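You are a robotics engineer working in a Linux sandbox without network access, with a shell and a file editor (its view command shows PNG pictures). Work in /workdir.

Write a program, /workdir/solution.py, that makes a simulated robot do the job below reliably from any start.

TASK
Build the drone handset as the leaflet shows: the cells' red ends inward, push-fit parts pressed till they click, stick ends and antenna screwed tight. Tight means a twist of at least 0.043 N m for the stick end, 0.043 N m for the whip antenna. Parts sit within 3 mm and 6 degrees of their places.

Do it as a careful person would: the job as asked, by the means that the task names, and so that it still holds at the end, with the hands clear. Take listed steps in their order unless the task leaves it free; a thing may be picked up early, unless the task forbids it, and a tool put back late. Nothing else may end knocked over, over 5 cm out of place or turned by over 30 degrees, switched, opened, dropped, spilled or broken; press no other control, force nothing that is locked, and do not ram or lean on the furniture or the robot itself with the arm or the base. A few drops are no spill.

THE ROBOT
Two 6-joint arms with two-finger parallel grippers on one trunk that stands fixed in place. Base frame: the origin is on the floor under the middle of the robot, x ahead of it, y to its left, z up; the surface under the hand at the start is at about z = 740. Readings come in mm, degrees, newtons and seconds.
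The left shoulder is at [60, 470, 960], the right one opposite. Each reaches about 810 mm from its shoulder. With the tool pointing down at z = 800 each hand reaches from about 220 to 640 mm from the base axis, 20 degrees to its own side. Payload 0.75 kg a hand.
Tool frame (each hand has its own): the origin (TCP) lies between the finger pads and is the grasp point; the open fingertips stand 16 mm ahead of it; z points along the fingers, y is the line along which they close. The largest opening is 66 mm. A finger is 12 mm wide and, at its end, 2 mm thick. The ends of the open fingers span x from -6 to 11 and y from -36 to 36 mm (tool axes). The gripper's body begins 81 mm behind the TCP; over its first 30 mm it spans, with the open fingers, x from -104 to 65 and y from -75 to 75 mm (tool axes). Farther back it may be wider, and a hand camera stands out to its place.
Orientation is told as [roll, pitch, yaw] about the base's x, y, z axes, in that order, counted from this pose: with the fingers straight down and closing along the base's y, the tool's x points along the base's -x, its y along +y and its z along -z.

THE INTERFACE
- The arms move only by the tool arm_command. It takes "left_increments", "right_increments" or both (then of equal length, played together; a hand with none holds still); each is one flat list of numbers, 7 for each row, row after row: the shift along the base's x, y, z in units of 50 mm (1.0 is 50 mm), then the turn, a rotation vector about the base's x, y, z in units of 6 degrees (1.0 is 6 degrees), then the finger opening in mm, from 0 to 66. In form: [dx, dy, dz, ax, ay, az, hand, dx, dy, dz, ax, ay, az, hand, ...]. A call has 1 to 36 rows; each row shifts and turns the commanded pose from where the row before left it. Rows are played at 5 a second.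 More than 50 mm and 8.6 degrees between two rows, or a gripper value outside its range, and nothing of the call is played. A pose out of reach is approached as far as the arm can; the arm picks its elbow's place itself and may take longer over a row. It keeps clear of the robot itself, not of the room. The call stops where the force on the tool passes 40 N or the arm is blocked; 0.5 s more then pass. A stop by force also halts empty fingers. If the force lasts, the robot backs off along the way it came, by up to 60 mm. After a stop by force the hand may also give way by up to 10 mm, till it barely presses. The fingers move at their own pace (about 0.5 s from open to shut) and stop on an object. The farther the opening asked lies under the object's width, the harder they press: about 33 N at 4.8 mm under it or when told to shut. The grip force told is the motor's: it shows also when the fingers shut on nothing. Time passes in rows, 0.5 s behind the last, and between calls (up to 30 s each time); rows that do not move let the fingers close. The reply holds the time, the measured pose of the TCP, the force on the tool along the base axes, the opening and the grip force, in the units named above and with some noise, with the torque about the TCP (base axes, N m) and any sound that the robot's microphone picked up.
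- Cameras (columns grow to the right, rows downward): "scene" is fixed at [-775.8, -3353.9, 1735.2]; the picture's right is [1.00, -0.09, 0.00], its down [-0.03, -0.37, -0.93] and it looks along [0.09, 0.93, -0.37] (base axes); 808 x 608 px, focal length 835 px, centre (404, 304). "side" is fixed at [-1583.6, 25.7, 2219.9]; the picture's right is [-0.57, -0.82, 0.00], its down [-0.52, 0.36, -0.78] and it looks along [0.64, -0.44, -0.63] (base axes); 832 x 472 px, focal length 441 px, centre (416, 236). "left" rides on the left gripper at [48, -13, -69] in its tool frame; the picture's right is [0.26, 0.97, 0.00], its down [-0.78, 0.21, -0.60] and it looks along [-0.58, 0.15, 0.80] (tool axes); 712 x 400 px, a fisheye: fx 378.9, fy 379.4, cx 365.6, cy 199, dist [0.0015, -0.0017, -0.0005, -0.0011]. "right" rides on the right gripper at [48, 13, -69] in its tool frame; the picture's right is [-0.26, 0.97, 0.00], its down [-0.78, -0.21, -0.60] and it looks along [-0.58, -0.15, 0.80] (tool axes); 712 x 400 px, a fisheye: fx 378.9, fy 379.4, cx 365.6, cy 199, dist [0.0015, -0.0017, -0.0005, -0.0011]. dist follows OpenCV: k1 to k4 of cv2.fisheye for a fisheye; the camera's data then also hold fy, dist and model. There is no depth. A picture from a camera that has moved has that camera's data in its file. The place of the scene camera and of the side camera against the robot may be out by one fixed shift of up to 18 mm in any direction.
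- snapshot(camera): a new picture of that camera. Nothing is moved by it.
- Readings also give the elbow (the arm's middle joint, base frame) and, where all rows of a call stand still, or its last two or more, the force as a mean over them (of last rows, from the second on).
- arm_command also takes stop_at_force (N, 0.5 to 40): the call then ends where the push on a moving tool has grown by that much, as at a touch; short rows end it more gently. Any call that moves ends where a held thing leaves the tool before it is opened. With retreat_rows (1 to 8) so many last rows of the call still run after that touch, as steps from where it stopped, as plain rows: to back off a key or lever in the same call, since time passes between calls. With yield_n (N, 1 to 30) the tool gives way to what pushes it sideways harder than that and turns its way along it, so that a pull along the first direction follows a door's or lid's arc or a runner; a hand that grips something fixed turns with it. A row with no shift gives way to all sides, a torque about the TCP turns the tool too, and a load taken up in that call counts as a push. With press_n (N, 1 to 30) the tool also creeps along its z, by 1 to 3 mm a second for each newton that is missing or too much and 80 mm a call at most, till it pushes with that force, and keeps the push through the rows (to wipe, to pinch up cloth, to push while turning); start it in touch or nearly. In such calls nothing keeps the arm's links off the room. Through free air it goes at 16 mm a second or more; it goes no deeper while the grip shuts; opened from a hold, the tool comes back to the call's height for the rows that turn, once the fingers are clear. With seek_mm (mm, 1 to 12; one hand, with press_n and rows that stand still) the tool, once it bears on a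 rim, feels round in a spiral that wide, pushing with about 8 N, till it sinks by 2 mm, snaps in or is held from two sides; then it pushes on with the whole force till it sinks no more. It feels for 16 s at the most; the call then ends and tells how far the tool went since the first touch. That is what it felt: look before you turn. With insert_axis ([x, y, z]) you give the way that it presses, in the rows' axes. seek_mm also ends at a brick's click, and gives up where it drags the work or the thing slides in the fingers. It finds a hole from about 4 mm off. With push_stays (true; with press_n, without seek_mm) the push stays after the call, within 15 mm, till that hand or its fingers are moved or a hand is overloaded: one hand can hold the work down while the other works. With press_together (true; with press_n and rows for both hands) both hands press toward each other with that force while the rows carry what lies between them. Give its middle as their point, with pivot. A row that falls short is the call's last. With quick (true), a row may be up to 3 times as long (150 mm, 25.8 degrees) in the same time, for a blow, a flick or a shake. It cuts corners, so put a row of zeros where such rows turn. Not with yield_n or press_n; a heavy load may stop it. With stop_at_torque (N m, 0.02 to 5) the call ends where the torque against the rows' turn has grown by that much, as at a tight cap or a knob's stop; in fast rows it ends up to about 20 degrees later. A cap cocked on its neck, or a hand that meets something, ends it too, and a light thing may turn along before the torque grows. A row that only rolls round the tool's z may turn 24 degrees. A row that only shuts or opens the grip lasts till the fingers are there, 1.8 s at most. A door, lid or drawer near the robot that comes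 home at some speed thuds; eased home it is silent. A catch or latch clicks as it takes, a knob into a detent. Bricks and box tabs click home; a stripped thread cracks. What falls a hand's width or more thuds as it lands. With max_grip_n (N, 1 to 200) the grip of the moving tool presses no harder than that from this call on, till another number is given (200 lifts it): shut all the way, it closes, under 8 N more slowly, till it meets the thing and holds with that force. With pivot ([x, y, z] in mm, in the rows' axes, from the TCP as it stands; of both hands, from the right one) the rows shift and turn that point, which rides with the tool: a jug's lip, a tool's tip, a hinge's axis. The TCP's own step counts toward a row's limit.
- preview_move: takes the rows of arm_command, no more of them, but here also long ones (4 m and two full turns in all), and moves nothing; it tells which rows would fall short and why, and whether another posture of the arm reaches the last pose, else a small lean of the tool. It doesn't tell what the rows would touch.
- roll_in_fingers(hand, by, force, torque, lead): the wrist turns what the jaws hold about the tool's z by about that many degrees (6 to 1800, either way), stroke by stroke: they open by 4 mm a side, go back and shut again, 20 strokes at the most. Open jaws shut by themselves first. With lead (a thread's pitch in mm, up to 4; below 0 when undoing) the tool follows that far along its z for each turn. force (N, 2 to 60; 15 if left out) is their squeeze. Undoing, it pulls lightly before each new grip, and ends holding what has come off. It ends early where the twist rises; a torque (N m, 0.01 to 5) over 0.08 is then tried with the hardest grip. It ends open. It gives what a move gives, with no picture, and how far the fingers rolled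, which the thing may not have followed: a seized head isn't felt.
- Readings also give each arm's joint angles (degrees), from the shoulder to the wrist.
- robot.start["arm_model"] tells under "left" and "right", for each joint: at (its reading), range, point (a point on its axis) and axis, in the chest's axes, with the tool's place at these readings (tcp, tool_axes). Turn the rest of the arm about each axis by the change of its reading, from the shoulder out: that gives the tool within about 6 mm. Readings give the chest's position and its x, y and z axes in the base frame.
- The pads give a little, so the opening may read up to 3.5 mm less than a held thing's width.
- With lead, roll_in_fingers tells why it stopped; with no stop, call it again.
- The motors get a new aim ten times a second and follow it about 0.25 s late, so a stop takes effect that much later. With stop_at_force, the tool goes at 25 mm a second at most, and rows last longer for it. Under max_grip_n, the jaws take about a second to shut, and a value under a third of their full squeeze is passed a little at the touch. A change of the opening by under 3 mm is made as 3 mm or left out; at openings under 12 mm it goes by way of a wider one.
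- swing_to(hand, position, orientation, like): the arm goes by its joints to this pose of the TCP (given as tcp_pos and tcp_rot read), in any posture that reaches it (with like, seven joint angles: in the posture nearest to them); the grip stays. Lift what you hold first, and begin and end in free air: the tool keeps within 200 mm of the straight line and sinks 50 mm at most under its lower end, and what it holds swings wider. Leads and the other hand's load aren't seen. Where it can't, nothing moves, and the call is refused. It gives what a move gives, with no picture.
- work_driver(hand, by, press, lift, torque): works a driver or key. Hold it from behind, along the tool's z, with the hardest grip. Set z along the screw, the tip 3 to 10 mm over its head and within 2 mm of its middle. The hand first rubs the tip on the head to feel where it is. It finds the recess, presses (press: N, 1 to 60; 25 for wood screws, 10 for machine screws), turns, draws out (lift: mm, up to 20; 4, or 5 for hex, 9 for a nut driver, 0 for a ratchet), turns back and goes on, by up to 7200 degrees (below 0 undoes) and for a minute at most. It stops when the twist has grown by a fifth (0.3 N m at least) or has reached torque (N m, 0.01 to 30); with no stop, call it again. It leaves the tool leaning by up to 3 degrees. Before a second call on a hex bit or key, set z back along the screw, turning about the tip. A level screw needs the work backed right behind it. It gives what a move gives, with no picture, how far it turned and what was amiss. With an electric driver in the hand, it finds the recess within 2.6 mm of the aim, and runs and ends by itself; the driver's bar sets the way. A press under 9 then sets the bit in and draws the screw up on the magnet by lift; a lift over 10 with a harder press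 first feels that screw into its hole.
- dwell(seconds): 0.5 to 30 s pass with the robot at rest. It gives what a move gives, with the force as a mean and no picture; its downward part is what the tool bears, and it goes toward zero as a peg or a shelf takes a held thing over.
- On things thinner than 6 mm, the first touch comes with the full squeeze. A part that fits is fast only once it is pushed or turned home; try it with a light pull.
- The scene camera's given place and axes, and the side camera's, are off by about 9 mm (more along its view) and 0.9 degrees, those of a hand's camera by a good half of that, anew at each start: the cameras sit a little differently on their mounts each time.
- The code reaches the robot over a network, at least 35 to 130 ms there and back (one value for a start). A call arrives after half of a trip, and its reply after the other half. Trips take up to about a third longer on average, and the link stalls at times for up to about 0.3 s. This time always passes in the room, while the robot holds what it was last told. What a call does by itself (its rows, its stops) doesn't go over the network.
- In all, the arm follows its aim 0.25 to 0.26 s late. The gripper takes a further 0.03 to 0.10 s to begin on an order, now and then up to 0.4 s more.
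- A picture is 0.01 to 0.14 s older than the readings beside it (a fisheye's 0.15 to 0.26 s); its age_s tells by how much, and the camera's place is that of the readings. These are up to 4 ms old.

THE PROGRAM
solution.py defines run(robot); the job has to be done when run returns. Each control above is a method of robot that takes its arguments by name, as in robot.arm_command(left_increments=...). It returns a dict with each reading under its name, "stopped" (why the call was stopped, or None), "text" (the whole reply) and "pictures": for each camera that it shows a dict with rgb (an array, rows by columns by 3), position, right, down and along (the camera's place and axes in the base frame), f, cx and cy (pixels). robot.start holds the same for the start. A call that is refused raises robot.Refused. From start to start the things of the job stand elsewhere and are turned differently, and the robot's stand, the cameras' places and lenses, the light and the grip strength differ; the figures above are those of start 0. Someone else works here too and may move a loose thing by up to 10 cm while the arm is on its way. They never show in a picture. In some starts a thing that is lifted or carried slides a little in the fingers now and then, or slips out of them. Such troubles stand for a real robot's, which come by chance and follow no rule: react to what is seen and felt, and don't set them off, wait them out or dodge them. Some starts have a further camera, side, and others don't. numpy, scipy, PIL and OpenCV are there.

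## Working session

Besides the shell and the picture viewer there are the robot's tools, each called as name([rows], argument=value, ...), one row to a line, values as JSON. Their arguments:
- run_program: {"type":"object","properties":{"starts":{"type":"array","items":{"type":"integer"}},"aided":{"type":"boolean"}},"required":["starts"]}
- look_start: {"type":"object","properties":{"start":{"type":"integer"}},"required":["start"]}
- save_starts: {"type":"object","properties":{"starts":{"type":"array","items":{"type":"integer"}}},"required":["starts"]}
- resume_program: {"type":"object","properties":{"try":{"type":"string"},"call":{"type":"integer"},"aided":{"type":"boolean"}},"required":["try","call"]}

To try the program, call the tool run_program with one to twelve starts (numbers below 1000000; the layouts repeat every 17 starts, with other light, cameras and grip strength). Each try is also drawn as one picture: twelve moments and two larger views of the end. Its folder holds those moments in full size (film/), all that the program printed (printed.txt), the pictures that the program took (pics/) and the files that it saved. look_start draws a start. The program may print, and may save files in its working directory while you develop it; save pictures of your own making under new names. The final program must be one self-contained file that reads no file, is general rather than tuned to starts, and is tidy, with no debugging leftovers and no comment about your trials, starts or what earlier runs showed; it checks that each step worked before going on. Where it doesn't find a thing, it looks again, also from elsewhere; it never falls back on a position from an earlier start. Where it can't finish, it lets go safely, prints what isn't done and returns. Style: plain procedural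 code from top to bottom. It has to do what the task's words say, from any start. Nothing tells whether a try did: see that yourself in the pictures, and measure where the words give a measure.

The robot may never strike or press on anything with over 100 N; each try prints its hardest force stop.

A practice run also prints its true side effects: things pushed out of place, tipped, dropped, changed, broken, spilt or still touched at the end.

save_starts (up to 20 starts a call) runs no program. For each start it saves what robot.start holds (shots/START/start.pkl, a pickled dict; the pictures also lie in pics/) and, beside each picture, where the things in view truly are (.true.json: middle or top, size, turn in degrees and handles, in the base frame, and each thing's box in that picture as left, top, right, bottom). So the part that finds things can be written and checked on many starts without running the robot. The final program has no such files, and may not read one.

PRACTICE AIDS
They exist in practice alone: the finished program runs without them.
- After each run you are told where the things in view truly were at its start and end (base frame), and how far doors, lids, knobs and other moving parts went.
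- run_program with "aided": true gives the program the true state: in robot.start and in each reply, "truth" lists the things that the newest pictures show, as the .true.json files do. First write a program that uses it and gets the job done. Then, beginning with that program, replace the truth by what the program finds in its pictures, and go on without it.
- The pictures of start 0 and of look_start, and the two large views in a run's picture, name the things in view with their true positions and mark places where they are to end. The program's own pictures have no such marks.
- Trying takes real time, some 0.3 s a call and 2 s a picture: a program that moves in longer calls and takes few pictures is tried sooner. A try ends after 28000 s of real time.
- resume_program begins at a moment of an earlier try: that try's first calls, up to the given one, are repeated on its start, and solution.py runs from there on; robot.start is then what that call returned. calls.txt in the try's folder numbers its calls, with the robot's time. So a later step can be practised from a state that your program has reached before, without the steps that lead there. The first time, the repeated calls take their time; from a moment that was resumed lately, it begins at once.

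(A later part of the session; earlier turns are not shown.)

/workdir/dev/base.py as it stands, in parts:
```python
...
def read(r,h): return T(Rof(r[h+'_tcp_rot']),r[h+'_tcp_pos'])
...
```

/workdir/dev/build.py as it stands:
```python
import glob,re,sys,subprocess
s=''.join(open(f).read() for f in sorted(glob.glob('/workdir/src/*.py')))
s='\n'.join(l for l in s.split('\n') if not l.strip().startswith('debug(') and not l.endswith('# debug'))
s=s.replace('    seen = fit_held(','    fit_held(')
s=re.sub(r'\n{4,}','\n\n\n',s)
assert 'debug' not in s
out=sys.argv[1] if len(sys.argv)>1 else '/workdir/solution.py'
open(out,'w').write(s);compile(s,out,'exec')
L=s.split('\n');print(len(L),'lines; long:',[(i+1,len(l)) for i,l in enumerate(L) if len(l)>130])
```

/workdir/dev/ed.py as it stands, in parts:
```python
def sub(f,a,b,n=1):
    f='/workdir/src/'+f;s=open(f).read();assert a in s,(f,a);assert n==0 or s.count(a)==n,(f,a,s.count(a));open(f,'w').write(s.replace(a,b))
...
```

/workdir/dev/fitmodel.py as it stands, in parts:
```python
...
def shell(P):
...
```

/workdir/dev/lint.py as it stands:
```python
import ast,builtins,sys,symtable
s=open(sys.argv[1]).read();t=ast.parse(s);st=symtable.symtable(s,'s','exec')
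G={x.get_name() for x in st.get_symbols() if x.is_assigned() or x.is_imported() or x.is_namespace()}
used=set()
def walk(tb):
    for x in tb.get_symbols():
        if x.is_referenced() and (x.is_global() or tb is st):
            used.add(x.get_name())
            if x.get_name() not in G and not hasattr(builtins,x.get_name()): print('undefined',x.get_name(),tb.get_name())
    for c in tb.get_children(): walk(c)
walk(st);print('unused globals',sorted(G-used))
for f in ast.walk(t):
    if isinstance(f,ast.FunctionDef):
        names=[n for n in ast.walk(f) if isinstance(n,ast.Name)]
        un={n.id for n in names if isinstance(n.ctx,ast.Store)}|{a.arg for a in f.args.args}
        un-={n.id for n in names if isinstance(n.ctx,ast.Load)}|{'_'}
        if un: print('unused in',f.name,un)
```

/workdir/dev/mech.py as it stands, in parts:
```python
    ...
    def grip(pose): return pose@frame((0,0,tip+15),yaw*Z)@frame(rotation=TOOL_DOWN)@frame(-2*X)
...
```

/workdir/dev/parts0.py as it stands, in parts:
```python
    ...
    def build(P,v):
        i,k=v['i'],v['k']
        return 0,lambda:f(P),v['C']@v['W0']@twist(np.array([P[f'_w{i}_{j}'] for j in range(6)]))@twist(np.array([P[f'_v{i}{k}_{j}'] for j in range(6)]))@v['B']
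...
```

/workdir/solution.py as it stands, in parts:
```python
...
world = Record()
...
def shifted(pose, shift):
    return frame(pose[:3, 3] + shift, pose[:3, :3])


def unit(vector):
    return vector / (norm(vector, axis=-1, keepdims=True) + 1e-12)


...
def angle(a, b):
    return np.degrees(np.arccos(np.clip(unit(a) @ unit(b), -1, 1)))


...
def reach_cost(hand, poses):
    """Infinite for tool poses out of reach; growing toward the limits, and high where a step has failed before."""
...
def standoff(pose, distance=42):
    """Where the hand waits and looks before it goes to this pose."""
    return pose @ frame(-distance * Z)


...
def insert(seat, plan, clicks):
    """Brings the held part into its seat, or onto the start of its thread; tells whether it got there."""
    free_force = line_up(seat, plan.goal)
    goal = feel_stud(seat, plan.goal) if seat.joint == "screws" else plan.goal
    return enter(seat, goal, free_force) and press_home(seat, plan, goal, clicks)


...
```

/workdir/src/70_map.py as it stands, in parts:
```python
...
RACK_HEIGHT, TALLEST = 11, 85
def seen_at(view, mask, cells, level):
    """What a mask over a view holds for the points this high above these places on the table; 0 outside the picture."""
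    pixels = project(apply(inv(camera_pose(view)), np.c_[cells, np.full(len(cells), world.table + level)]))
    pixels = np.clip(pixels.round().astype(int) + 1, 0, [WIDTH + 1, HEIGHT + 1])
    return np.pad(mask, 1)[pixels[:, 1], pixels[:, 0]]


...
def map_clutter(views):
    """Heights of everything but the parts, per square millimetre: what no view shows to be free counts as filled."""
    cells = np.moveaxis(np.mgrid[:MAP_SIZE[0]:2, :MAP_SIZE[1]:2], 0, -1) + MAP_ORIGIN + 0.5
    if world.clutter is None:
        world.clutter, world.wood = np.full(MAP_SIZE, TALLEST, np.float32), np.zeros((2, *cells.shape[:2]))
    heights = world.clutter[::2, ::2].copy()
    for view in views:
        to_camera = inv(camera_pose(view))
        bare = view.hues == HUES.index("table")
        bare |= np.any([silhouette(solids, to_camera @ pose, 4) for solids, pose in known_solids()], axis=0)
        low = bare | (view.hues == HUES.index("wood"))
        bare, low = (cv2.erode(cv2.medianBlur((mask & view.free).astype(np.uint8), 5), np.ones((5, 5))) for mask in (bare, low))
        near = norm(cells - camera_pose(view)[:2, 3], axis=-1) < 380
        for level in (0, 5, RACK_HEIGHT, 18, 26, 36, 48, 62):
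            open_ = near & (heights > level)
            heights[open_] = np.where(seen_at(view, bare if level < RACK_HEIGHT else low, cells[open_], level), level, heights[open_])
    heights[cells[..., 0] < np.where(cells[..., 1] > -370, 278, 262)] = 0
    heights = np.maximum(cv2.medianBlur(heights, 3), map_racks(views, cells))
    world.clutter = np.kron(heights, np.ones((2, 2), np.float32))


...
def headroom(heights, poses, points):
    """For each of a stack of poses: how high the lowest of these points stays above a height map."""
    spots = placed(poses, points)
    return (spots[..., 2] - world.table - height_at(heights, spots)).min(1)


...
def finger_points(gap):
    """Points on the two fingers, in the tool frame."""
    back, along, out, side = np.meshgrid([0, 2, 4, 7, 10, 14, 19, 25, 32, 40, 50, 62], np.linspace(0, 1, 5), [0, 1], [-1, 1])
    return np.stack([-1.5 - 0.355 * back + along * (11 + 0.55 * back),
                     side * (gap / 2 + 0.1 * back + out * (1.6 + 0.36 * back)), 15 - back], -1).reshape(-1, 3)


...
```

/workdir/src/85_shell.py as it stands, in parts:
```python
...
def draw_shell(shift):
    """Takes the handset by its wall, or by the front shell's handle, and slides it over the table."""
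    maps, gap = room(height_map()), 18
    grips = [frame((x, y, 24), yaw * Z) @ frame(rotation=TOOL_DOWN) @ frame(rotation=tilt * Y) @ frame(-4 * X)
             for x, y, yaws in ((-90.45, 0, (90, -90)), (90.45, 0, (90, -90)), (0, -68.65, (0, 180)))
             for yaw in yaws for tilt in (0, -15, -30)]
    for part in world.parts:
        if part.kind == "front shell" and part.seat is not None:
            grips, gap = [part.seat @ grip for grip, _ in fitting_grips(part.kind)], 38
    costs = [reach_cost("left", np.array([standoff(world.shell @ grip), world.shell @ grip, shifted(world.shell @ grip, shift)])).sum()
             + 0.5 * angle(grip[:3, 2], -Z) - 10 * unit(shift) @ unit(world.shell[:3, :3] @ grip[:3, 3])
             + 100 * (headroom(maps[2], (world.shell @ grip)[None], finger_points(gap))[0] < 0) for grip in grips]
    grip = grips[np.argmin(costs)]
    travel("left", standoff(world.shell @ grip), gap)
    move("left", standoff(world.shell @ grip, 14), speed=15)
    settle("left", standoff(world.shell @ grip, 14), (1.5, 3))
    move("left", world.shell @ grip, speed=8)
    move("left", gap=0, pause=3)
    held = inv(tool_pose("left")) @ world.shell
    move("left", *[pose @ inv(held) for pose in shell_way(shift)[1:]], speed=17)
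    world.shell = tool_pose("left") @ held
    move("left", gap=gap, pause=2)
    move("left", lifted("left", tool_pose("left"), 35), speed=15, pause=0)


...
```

```bash
cd /workdir && python3 - <<'E'
import sys;sys.path.insert(0,'dev')
from ed import *
sub('src/70_map.py',"""            heights[open_] = np.where(seen_at(view, bare if level < RACK_HEIGHT else low, cells[open_], level), level, heights[open_])
""","""            free = seen_at(view, bare if level < RACK_HEIGHT else low, cells[open_], level)
            heights[open_] = np.where(free, level, heights[open_])
""")
sub('src/85_shell.py',"""    costs = [reach_cost("left", np.array([standoff(world.shell @ grip), world.shell @ grip, shifted(world.shell @ grip, shift)])).sum()
             + 0.5 * angle(grip[:3, 2], -Z) - 10 * unit(shift) @ unit(world.shell[:3, :3] @ grip[:3, 3])
             + 100 * (headroom(maps[2], (world.shell @ grip)[None], finger_points(gap))[0] < 0) for grip in grips]
""","""    costs = [reach_cost("left", np.array([standoff(tool), tool, shifted(tool, shift)])).sum()
             + 0.5 * angle(tool[:3, 2], -Z) - 10 * unit(shift) @ unit((tool - world.shell)[:3, 3])
             + 100 * (headroom(maps[2], tool[None], finger_points(gap))[0] < 0) for tool in world.shell @ np.array(grips)]
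""")
E
cat dev/ed.py; python3 - <<'E'
import re
s=open('/workdir/dev/build.py').read()
s=s.replace("s=re.sub(r'\\n{4,}','\\n\\n\\n',s)","s=re.sub(r'\\n+(# -{20,})',r'\\n\\n\\n\\1',s)\ns=re.sub(r'\\n{4,}','\\n\\n\\n',s)")
open('/workdir/dev/build.py','w').write(s)
E
python3 dev/build.py && python3 dev/lint.py solution.py; sed -n 1255,1720p solution.py
```

```text
def sub(f,a,b,n=1):
    f='/workdir/src/'+f;s=open(f).read();assert a in s,(f,a);assert n==0 or s.count(a)==n,(f,a,s.count(a));open(f,'w').write(s.replace(a,b))
def between(f,a,b,new):
    f='/workdir/src/'+f;s=open(f).read();i=s.index(a);j=s.index(b,i) if b else len(s);open(f,'w').write(s[:i]+new+s[j:])
2367 lines; long: [(1246, 134), (2167, 135)]
unused globals ['run']
unused in accept {'mask'}
        points = apply(pose, solid.starts)
        cells = np.clip(points[:, :2] - MAP_ORIGIN, 0, np.array(MAP_SIZE) - 1)
        low, high = cells.min(0).astype(int), cells.max(0).astype(int) + 2
        window = heights[low[0]:high[0], low[1]:high[1]]
        hull = cv2.convexHull(((cells - low)[:, ::-1] * 16).astype(np.int32))
        top = cv2.fillConvexPoly(np.zeros_like(window), hull, points[:, 2].max() - world.table, cv2.LINE_4, 4)
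        np.maximum(window, top, out=window)


def height_map(*without):
    """Heights above the table of everything that stands on it, except for these parts."""
    heights = world.clutter.copy()
    for solids, pose in known_solids(*without):
        stamp(heights, solids, pose)
    return heights


def widened(heights, radius):
    return cv2.dilate(heights, cv2.getStructuringElement(cv2.MORPH_ELLIPSE, (2 * radius + 1, 2 * radius + 1)))


def height_at(heights, spots):
    cells = np.clip((spots[..., :2] - MAP_ORIGIN).round().astype(int), 0, np.array(MAP_SIZE) - 1)
    return heights[cells[..., 0], cells[..., 1]]


def headroom(heights, poses, points):
    """For each of a stack of poses: how high the lowest of these points stays above a height map."""
    spots = placed(poses, points)
    return (spots[..., 2] - world.table - height_at(heights, spots)).min(1)


def some_points(kind):
    return MODELS[kind].points[::len(MODELS[kind].points) // 150 + 1]


def finger_points(gap):
    """Points on the two fingers, in the tool frame."""
    back, along, out, side = np.meshgrid([0, 2, 4, 7, 10, 14, 19, 25, 32, 40, 50, 62], np.linspace(0, 1, 5), [0, 1], [-1, 1])
    return np.stack([-1.5 - 0.355 * back + along * (11 + 0.55 * back),
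                     side * (gap / 2 + 0.1 * back + out * (1.6 + 0.36 * back)), 15 - back], -1).reshape(-1, 3)


BODY_POINTS = np.array([(x, y, z) for x, z in ((-36, -84), (-24, -63), (-8, -63), (8, -63), (24, -63), (34, -84))
                        for y in np.linspace(-76, 76, 13)]
                       + [(x, y, -102) for x in (-34, -17, 0, 17, 34) for y in (-76, 76)]
                       + [(x, y, z) for x, z in ((46, -76), (56, -72), (66, -81), (-50, -100), (-64, -100), (-78, -97),
                                                 (-91, -95), (-104, -95)) for y in range(-30, 31, 12)], float)


# ---------------------------------------------------------------- finding a part that has gone astray

WOOD = (0.57, 0.44, 0.24)
TABLE_EDGE = 252


def surface(kind):
    """Points spread over the outside of a kind of part, with their normals and the index of their colours."""
    solids, corners, chance = SOLIDS[kind], MODELS[kind].points, np.random.default_rng(0)
    colours, found = sorted({solid.colour for solid in solids}), []
    for eye in 400 * unit(chance.normal(size=(80, 3))):
        directions = unit(chance.uniform(corners.min(0), corners.max(0), (3, 3)) - eye)
        found += [np.r_[eye + distance * direction, normal, colours.index(solids[k].colour)]
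                  for direction, distance, k, normal in zip(directions, *cast(solids, eye, directions)) if k >= 0]
    found = np.array(found)[:140]
    return Record(points=found[:, :3], normals=found[:, 3:6], index=found[:, 6].astype(int), colours=colours)


def lit(colours, rise):
    """How colours look on faces whose normals rise that much; upright faces get their light from the table."""
    share = np.clip(rise, 0, 1)[..., None]
    return share * (0.9 * colours - 0.03) + (1 - share) * (colours * [0.5, 0.47, 0.38] + [0.035, 0.02, -0.01])


def unlike(image, colour):
    """How far, from 0 to 1, each pixel is from a colour that may be in light or in shade, which is warmer."""
    wanted = np.log(np.asarray(colour) + 0.05)
    ratio = np.log(np.maximum(image, 0) + 0.05) - wanted
    light = ratio.mean(-1)
    tint = (ratio + light[..., None] * [0.1, 0.03, -0.13]).std(-1)
    squares = ((tint / (0.02 + 0.2 * wanted.std(-1) + 0.012 / np.exp(wanted.mean(-1)))) ** 2
               + (light / np.where(light > 0, 0.45, 0.6)) ** 2)
    return squares / (squares + 1.5)


def evidence(view, colours, others):
    """For every second pixel: how much better each colour explains it than these solids do, and their distance."""
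    pixels, camera = np.moveaxis(np.mgrid[:HEIGHT:2, :WIDTH:2][::-1], 0, -1), camera_pose(view)
    distance, which, normal = (values.reshape(pixels.shape[:2] + values.shape[1:]) for values in
                               cast(others, camera[:3, 3], rays(pixels.reshape(-1, 2)) @ camera[:3, :3].T))
    expected = np.where(which[..., None] < 0, TABLE, lit(np.array([s.colour for s in others] + [TABLE])[which], normal[..., 2]))
    image = cv2.GaussianBlur(view.image, (0, 0), 0.8)[::2, ::2]
    known = np.min([unlike(image, np.roll(expected, shift, (0, 1))) for shift in itertools.product((-1, 0, 1), repeat=2)], 0)
    known = np.where(which < 0, np.minimum(known, unlike(image, WOOD)), known)
    counted = view.free[::2, ::2] & (on_plane(view, pixels, 0)[..., 0] > TABLE_EDGE)
    own = np.min([[unlike(image, lit(np.array(colour), rise)) for colour in colours] for rise in (0, 0.5, 1)], 0)
    gains = np.pad((known - own - 0.05) * counted, ((0, 0), (1, 1), (1, 1)))
    return Record(to_camera=inv(camera), gains=gains, distances=np.pad(distance, 1))


def support(skin, clues, poses):
    """For each of a stack of poses of a part: how much evidence its outside covers in the views."""
    total = 0
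    for clue in clues:
        in_camera = clue.to_camera @ poses
        points = placed(in_camera, skin.points)
        distances = norm(points, axis=2)
        facing = np.maximum(0, -(skin.normals @ np.swapaxes(in_camera[:, :3, :3], 1, 2) * points).sum(2) / distances)
        column, row = np.clip(project(points) / 2 + 1.5, 0, [WIDTH // 2 + 1, HEIGHT // 2 + 1]).astype(int).T
        gains = clue.gains[skin.index, row.T, column.T] * (distances < clue.distances[row.T, column.T] + 3)
        total = total + 4 * (facing * gains).mean(1)
    return total / len(clues)


def likely_poses(part, skin, clues):
    """Poses of a part, resting on something near where it was, that the colours in the views speak for."""
    heights, bare, chance = height_map(part), np.zeros(MAP_SIZE), np.random.default_rng(0)
    middle, extent = skin.points.mean(0), some_points(part.kind)[::2]

    def rated(rotations, middles):
        poses = np.tile(np.eye(4), (len(middles), 1, 1))
        poses[:, :3, :3], poses[:, :3, 3] = rotations, middles - rotations @ middle
        free = headroom(heights, poses, extent)
        poses[:, 2, 3] -= free - np.clip(free, np.maximum(-7, free - headroom(bare, poses, extent)), 1)
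        return poses, support(skin, clues, poses) - 0.003 * placed(poses, middle[None])[:, 0, 2]

    resting = np.tile(turn([0 * X, 180 * X, 90 * X, -90 * X, 90 * Y, -90 * Y]), (500, 1, 1))
    tries = [rated(turn(chance.uniform(0, 360, (3000, 1)) * Z) @ turn(chance.normal(0, lean, (3000, 3))) @ resting,
                   middle_of(part) + chance.uniform(-reach, reach, (3000, 3)) * [1, 1, 0] + 99 * Z)
             for lean in (0, 0, 8, 20) for reach in (45, 90, 140)]
    poses, rates = (np.concatenate(column) for column in zip(*tries))
    for count, step in ((600, 4), (300, 3), (150, 2), (100, 1.2), (100, 0.7)):
        best = np.argsort(-rates)[:count]
        poses, rates = poses[best], rates[best]
        for _ in range(3000 // count * 2):
            changed, new = rated(turn(chance.normal(0, 3 * step, (count, 3))) @ poses[:, :3, :3],
                                 placed(poses, middle[None])[:, 0] + chance.normal(0, step, (count, 3)))
            poses[new > rates], rates = changed[new > rates], np.maximum(new, rates)
    return poses[np.argsort(-rates)]


def same_pose(kind, a, b, millimetres, degrees):
    """Whether a part lies nearly alike at two poses."""
    symmetry = KINDS[kind].symmetry
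    if kind == "cell":
        turned_by = angle(a[:3, 0], b[:3, 0])
    else:
        yaw = heading((inv(a) @ b)[:, 0]) * symmetry
        turned_by = max(angle(a[:3, 2], b[:3, 2]), abs((yaw + 180) % 360 - 180) / max(symmetry, 1))
    return norm(apply(a, KINDS[kind].middle) - apply(b, KINDS[kind].middle)) < millimetres and turned_by < degrees


def times_missed(kind, pose):
    """How often a part of this kind could not be taken at about this pose."""
    return sum(same_pose(kind, pose, missed.pose, 5, 15) for missed in world.misses if missed.kind == kind)


def flat_poses(kind, place, views, others):
    """For each side that a part can lie on: the pose on the table near a place that the edges in a view speak for."""
    view = max(views, key=lambda view: share_in_view(view, kind, frame(place)))
    camera, poses = camera_pose(view), []
    for up in [Z, -Z, X] + [Y] * (KINDS[kind].symmetry in (1, 2)):
        part = Record(kind=kind, pose=laid_down(kind, frame(place - KINDS[kind].middle), up))
        guesses = [inv(camera) @ turned(part, yaw) for yaw in yaws(kind, up)]
        poses += [camera @ pose for _, pose in scan(view, MODELS[kind], guesses, 16, 2.5, others=others)[:1]]
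    return poses


def buried(points, solids):
    """The share of these points that lies well inside any of these solids."""
    inside = np.zeros(len(points), bool)
    for solid in solids:
        inside |= (points @ solid.normals.T < solid.levels - 1.5).all(1)
    return inside.mean()


def find_stray(part, views):
    """What these views show to be likeliest for a part that lies anyhow near where it was: a part with its merit."""
    kind, skin, middle = part.kind, surface(part.kind), KINDS[part.kind].middle
    clues = [evidence(view, skin.colours, scenery(middle_of(part), 220, part)) for view in views]
    props, starts = widened(height_map(part), 3), []
    for pose in likely_poses(part, skin, clues):
        if len(starts) < 10 and not any(same_pose(kind, pose, start, 4, 12) for start in starts):
            starts.append(pose)

    def refined(start):
        others = scenery(apply(start, middle), 90, part)
        pose, fits = fit_views(kind, start, views, others=others)
        found = Record(kind=kind, pose=pose, seat=None, places=part.places)
        whole = sum(outline(view, MODELS[kind], each.in_camera).weights.sum() for view, each in zip(views, fits))
        found.edges = np.mean([each.score for each in fits]) * min(1, sum(each.length for each in fits) / (0.6 * whole + 1))
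        found.colours = support(skin, clues, pose[None])[0]
        settle_pose(found)
        propped = height_at(props, apply(pose, skin.points)).max() > 3
        found.merit = found.edges + found.colours - 2 * buried(apply(pose, skin.points), others)
        found.merit += 0.08 if found.flat else 0 if propped else -0.2
        found.merit -= 0.2 * times_missed(kind, pose)
        return found

    place = apply(starts[0], middle)
    starts += [part.pose] + flat_poses(kind, place, views, scenery(place, 90, part))
    choices = [refined(start) for start in starts]
    for _ in range(3):
        choices = sorted(choices, key=lambda found: -found.merit)[:3]
        choices += [refined(found.pose) for found in choices]
    best = max(choices, key=lambda found: found.merit)
    return best


# ---------------------------------------------------------------- planning grips and places

# Play beside each open finger, the widening of the height map that goes with it, and its cost.
MARGINS = ((12, 4, 0), (7, 4, 2), (4.5, 2, 14), (3, 1, 32), (2, 0, 72), (1.2, 0, 142))
TIP_CLEARANCE = 2.0


def room(heights):
    """A height map at several widenings: 8 mm for the gripper's body, less for the fingers."""
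    return {grow: widened(heights, grow) for grow in (0, 1, 2, 4, 8)}


def body_free(maps, poses):
    return headroom(maps[8], poses, BODY_POINTS) > 4


def play_for(maps, poses, width):
    """For each tool pose: the most play with which the open hand stands free, and its cost (infinite for none)."""
    play, cost, open_ = np.zeros(len(poses)), np.full(len(poses), np.inf), body_free(maps, poses)
    for margin, grow, price in MARGINS:
        index = np.nonzero(open_ & (cost == np.inf))[0]
        fingers = finger_points(min(width + 2 * margin, OPEN))
        index = index[headroom(maps[grow], poses[index], fingers) > max(0.3, margin / 8)]
        play[index], cost[index] = margin, price
    return play, cost


def reach_cost(hand, poses):
    """Infinite for tool poses out of reach; growing toward the limits, and high where a step has failed before."""
    degrees, millimetres = leeway(hand, poses)
    cost = 1.5 * np.maximum(0, 14 - degrees) + 4 * np.maximum(0, 28 - millimetres)
    for change in (inv(pose) @ poses for failed, pose in world.failures if failed == hand):
        cost += 50 * ((norm(change[:, :3, 3], axis=1) < 25) & (np.trace(change, axis1=1, axis2=2) > 3.85))
    return np.where((degrees > 1.5) & (millimetres > 0), cost, np.inf)


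def standoff(pose, distance=42):
    """Where the hand waits and looks before it goes to this pose."""
    return pose @ frame(-distance * Z)


def upright(part):
    return part.pose[2, 2] > 0.97 and (part.flat or part.kind == "antenna")


def fitting_grips(kind):
    """The grips from straight above, in the part's frame, with their holds."""
    spec = KINDS[kind]
    aside = 0 if kind in ("stick end", "antenna") else 2.5
    tool = frame(aside * X, TOOL_DOWN)
    return [(frame((*hold.point[:2], spec.tip + 15), (heading(hold.axis) + side) * Z) @ tool, hold)
            for hold in spec.holds if not hold.cost for side in (90, -90)]


def seat_poses(seat):
    """The poses in the back shell that are all alike for the part of this seat."""
    return np.array([seat.pose @ frame(rotation=yaw * Z) for yaw in np.arange(0, 360, 360 / (KINDS[seat.kind].symmetry or 24))])


def seat_cost(goals, grip, width, maps):
    """How good a grip is for putting a part at each of these poses in the shell: play for the fingers and cost."""
    poses = world.shell @ goals @ grip
    play, cost = play_for(maps, poses, width - 4.5)
    return np.clip(play - 2.25, 0.5, 4.75), cost + reach_cost("left", poses) + reach_cost("left", frame(45 * Z) @ poses)


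def within_reach(seat):
    """Whether the left hand can put a part into a seat as the handset lies now."""
    maps = room(height_map())
    return any(seat_cost(seat_poses(seat), grip, hold.width, maps)[1].min() < np.inf for grip, hold in fitting_grips(seat.kind))


def plan_fitting(part, seat):
    """The best grip of the left hand that takes a part as it stands right to its seat, or None."""
    if not upright(part):
        return None
    maps, goals, plans = room(height_map(part)), seat_poses(seat), []
    for grip, hold in fitting_grips(part.kind):
        poses = np.array([part.pose @ grip, standoff(part.pose @ grip)])
        play, cost = play_for(maps, poses[:1], hold.width)
        cost = cost[0] + reach_cost("left", poses).sum() + 0.05 * abs(joints_for("left", poses[0])[5])
        if cost < np.inf:
            slack, costs = seat_cost(goals, grip, hold.width, maps)
            costs = costs + 0.15 * np.abs(joints_for("left", world.shell @ goals @ grip)[:, 5])
            k = costs.argmin()
            plans.append(Record(hand="left", grip=grip, hold=hold, width=hold.width, play=play[0], cost=cost + costs[k],
                                goal=goals[k], slack=slack[k]))
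    return min((plan for plan in plans if plan.cost < np.inf), key=lambda plan: plan.cost, default=None)


def above_table(poses, width):
    """Tool poses raised, in the plane between the fingers, as far as the fingertips need; and how far that was."""
    low = (finger_points(min(width + 10, OPEN)) @ poses[:, 2, :3].T + poses[:, 2, 3]).min(0)
    climb = poses[:, 2, :3] * [1, 0, 1]
    shift = climb * (np.maximum(0, world.table + TIP_CLEARANCE - low) / (climb ** 2).sum(1))[:, None]
    raised = poses.copy()
    raised[:, :3, 3] += np.einsum("nij,nj->ni", poses[:, :3, :3], shift)
    return raised, shift


def carrying_grips(part, maps, offset):
    """All grips, so far off the middle of a hold, by which either hand can take a part as it lies; the best first."""
    plans = []
    tilts = (-56, -49, -40, -30, -15, 0, 15, 30, 42)
    round_ = not KINDS[part.kind].symmetry and abs(part.pose[2, 2]) > 0.7
    for hold in KINDS[part.kind].holds:
        axis = part.pose[:3, :3] @ hold.axis
        if abs(axis[2]) > (0.6 if KINDS[part.kind].symmetry or hold.cost or round_ else 0.1):
            continue
        for skew in (0, -15, 15, -30, 30, -42, 42) if 5 < hold.width < 40 and not round_ else (0,):
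            width = (hold.width + 14 * abs(np.sin(np.radians(skew)))) / np.cos(np.radians(skew))
            ways = np.array(list(itertools.product((90, -90), (0,) if round_ else (0, -12, 12, -24, 24), tilts)))
            poses = np.tile(np.eye(4), (len(ways), 1, 1))
            poses[:, :3, :3] = (turn((heading(axis) + skew + ways[:, :1]) * Z) @ TOOL_DOWN
                                @ turn(ways[:, 1:2] * X) @ turn(ways[:, 2:] * Y))
            poses[:, :3, 3] = apply(part.pose, hold.point) + poses[:, :3, :3] @ (offset - [3.5, 0, 10])
            poses, shift = above_table(poses, width)
            costs = (1.3 * abs(skew) + 120 * (skew / 30) ** 2) * (2 if hold.axis is Z else 1)
            costs = costs + hold.cost + np.abs(ways[:, 1:]) @ [2, 0.15] + 8 * (ways[:, 2] > 0)
            costs = np.where((shift[:, 2] + offset[2] > -5) & (np.abs(shift[:, 0] + offset[0]) < 5.5), costs, np.inf)
            for hand in HANDS:
                total = costs + reach_cost(hand, poses) + reach_cost(hand, standoff(poses))
                index = np.nonzero(total < np.inf)[0]
                index = index[body_free(maps, standoff(poses[index]))]
                play, cost = play_for(maps, poses[index], width)
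                cost += np.maximum(play_for(maps, standoff(poses[index], 20), width)[1] - 100, 0)
                plans += [Record(hand=hand, grip=inv(part.pose) @ poses[k], hold=hold, width=width, play=own,
                                 cost=total[k] + extra)
                          for k, own, extra in zip(index, play, cost) if extra < np.inf]
    return sorted(plans, key=lambda plan: plan.cost)


def squared(grip, hold):
    """What a grip becomes when the closing fingers turn the part square between them."""
    axis = hold.axis * np.sign(hold.axis @ grip[:3, 1])
    rotation = unit(np.cross(grip[:3, 1], axis)) * angle(grip[:3, 1], axis)
    grip = frame(hold.point, rotation) @ frame(-hold.point) @ grip
    return shifted(grip, axis * (axis @ (hold.point - grip[:3, 3])))


def raising_grip(kind, up):
    """The slanting grip, in the part's frame, that stands it up again when this side of it points up."""
    return frame(KINDS[kind].middle, np.array([Z, np.cross(-up, Z), -up]).T) @ frame(rotation=-49 * Y) @ frame((-6, 0, -12))


def work_left(kind, poses):
    """A measure of the handling that a part would still need at each of these poses before it can be fitted."""
    middles = poses[:, :3, :3] @ KINDS[kind].middle + poses[:, :3, 3]
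    distance = norm((middles - shoulder("left"))[:, :2], axis=1)
    if poses[0, 2, 2] < -0.9:
        return 450 + 0.3 * distance
    if poses[0, 2, 2] > 0.9:
        ready = np.min([reach_cost("left", standoff(poses @ grip)) for grip, _ in fitting_grips(kind)[:2]], axis=0)
        return np.minimum(ready + 0.15 * np.maximum(0, distance - 480), 150 + 0.3 * distance)
    grips = poses @ raising_grip(kind, poses[0, 2, :3])
    return np.minimum(150 + reach_cost("left", grips) + reach_cost("left", standoff(grips)), 300 + 0.3 * distance)


def plan_place(part, hand, grip, width, maps, spots):
    """The best place for a part that is held by this grip: its pose there and the cost, or None."""
    up = upper_side(part.pose)
    ups = [up] + ([Z] if up[2] == 0 else [X, -X, Y, -Y] if up[2] < 0 else [])
    spots = spots[norm(spots[:, :2] - shoulder(hand)[:2], axis=1) < 740]
    choices = []
    for up in ups:
        resting = laid_down(part.kind, part.pose, up)
        resting = frame(-apply(resting, KINDS[part.kind].middle) * [1, 1, 0]) @ resting
        tool, fall = above_table((resting @ grip)[None], width)
        if norm(fall) > 14 or headroom(np.zeros(MAP_SIZE), tool, BODY_POINTS)[0] < 4:
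            continue
        held = inv(resting) @ tool[0]
        poses = np.tile([frame(rotation=yaw * Z) @ resting for yaw in range(0, 360, 15)], (len(spots), 1, 1))
        poses[:, :2, 3] += np.repeat(spots[:, :2], 24, 0)
        costs = reach_cost(hand, poses @ held) + np.repeat(spots[:, 2], 24) + 25 * max(0, norm(fall) - 4)
        poses, costs = poses[costs < np.inf], costs[costs < np.inf]
        if not len(poses):
            continue
        costs += work_left(part.kind, poses) + reach_cost(hand, standoff(poses @ held, 35))
        costs += 0.04 * norm(poses[:, :2, 3] - part.pose[:2, 3], axis=1)
        costs += 0.04 * np.abs(joints_for(hand, poses @ held)[:, 3:]).sum(1)
        order = np.argsort(costs)[:min(3000, np.isfinite(costs).sum())]
        for first in range(0, len(order), 150):
            index = order[first:first + 150]
            free = headroom(maps[8], poses[index], some_points(part.kind)) > -0.5
            for coming in [held] + ([raising_grip(part.kind, up)] if up[2] == 0 else []):
                tools = poses[index] @ coming
                free &= body_free(maps, tools) & body_free(maps, standoff(tools, 20)) & body_free(maps, standoff(tools))
                free &= headroom(maps[4], frame(2 * Z) @ tools, finger_points(min(width + 12, OPEN))) > 0
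            if free.any():
                choices.append((poses[index[free][0]], costs[index[free][0]]))
                break
    return min(choices, key=lambda choice: choice[1], default=None)


def free_spots(part, heights):
    """Places on the table with room for a part, each as x, y and the cost of its neighbours being near."""
    distance = cv2.distanceTransform((heights < 3).astype(np.uint8), cv2.DIST_L2, 5)
    extent = np.abs(MODELS[part.kind].points - KINDS[part.kind].middle)[:, :2].max(0)
    step = 25 if part.kind == "front shell" else 16
    spots = np.array(list(itertools.product(range(300, 690, step), range(-200, 620, step))))
    around = height_at(distance, spots)
    cost = 2.5 * np.maximum(0, (0 if part.kind == "front shell" else extent.max()) + 30 - around)
    for earlier in part.places:
        cost += 200 * (norm(spots - earlier[:2], axis=1) < 50)
    return np.c_[spots, cost][around > (extent.min() * 0.6 if part.kind == "front shell" else extent.min() + 14)]


def table_map(part):
    """The height map for putting a part down, with the ground that is to stay clear filled in."""
    heights = height_map(part)
    heights[:268 - MAP_ORIGIN[0]] = 5
    for pose in world.reserved:
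        stamp(heights, [box(0, 0, 200, 156, 0, 5, GREY)], pose)
    return heights


def plan_carrying(part):
    """The grip from which a part can be put down so that least is left to do, or None."""
    heights, round_part = table_map(part), room(height_map(part))
    maps, spots, best, seen = room(heights), free_spots(part, heights), None, set()
    for offset in (0 * Z, -2.5 * Z, 3 * X, -3 * X, -4.5 * Z, 3 * X - 3 * Z, -3 * X - 3 * Z):
        if best and best.own_cost < 130:
            break
        for plan in carrying_grips(part, round_part, offset):
            plan.own_cost = plan.cost + 12 * norm(offset)
            kind_of_grip = (plan.hand, *np.round(7 * plan.grip[2, :3]), round(7 * (part.pose @ plan.grip)[2, 0]), *offset)
            if best and plan.own_cost > best.cost:
                break
            if kind_of_grip not in seen:
                seen.add(kind_of_grip)
                place = plan_place(part, plan.hand, squared(plan.grip, plan.hold), plan.hold.width, maps, spots)
                if place and (not best or plan.own_cost + place[1] < best.cost):
                    best = Record(**{**vars(plan), "cost": plan.own_cost + place[1]}, place=place[0])
    return best


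def plan_dragging(part):
    """How shut fingertips, set on top of a part, can slide it to more open ground; or None."""
    heights, middle, points = table_map(part), middle_of(part), some_points(part.kind)
    around, wide = cv2.distanceTransform((heights < 3).astype(np.uint8), cv2.DIST_L2, 5), widened(heights, 4)
    top = np.r_[middle[:2], world.table + height_at(height_map(), middle)]
    plans = []
    slants = [(0, 0), (0, -15), (0, -30), (0, -42), (-15, -49), (15, -49), (-15, -56), (15, -56)]
    for hand, (yaw, tilt), degrees, length in itertools.product(HANDS, slants, range(0, 360, 15), (35, 55, 75)):
        shift, facing = turn(degrees * Z) @ X * length, turn((heading(top - shoulder(hand)) + yaw) * Z)
        touch = frame(top, facing @ TOOL_DOWN @ turn(tilt * Y)) @ frame((-7, 0, -15))
        way = np.array([frame(share * shift) for share in np.linspace(0, 1, 8)])
        cost = reach_cost(hand, np.array([standoff(touch), touch, way[-1] @ touch])).sum() + 0.3 * (length - tilt)
        passed = np.concatenate([standoff(touch)[None], standoff(touch, 20)[None], way @ touch])
        if cost < np.inf and headroom(wide, passed, np.vstack([BODY_POINTS, finger_points(0)])).min() > 0:
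            end = middle + shift
            cost += 100 * (headroom(heights, way[2:] @ part.pose, points) < -2).sum() + 0.5 * norm(end - shoulder(hand))
            cost -= 3 * min(35, height_at(around, end))
            plans.append(Record(hand=hand, grip=inv(part.pose) @ touch, shift=shift, cost=cost))
    return min(plans, key=lambda plan: plan.cost, default=None)

Traceback (most recent call last):
  File "<stdin>", line 3, in <module>
  File "/workdir/dev/ed.py", line 2, in sub
    f='/workdir/src/'+f;s=open(f).read();assert a in s,(f,a);assert n==0 or s.count(a)==n,(f,a,s.count(a));open(f,'w').write(s.replace(a,b))
                          ~~~~^^^
FileNotFoundError: [Errno 2] No such file or directory: '/workdir/src/src/70_map.py'
```

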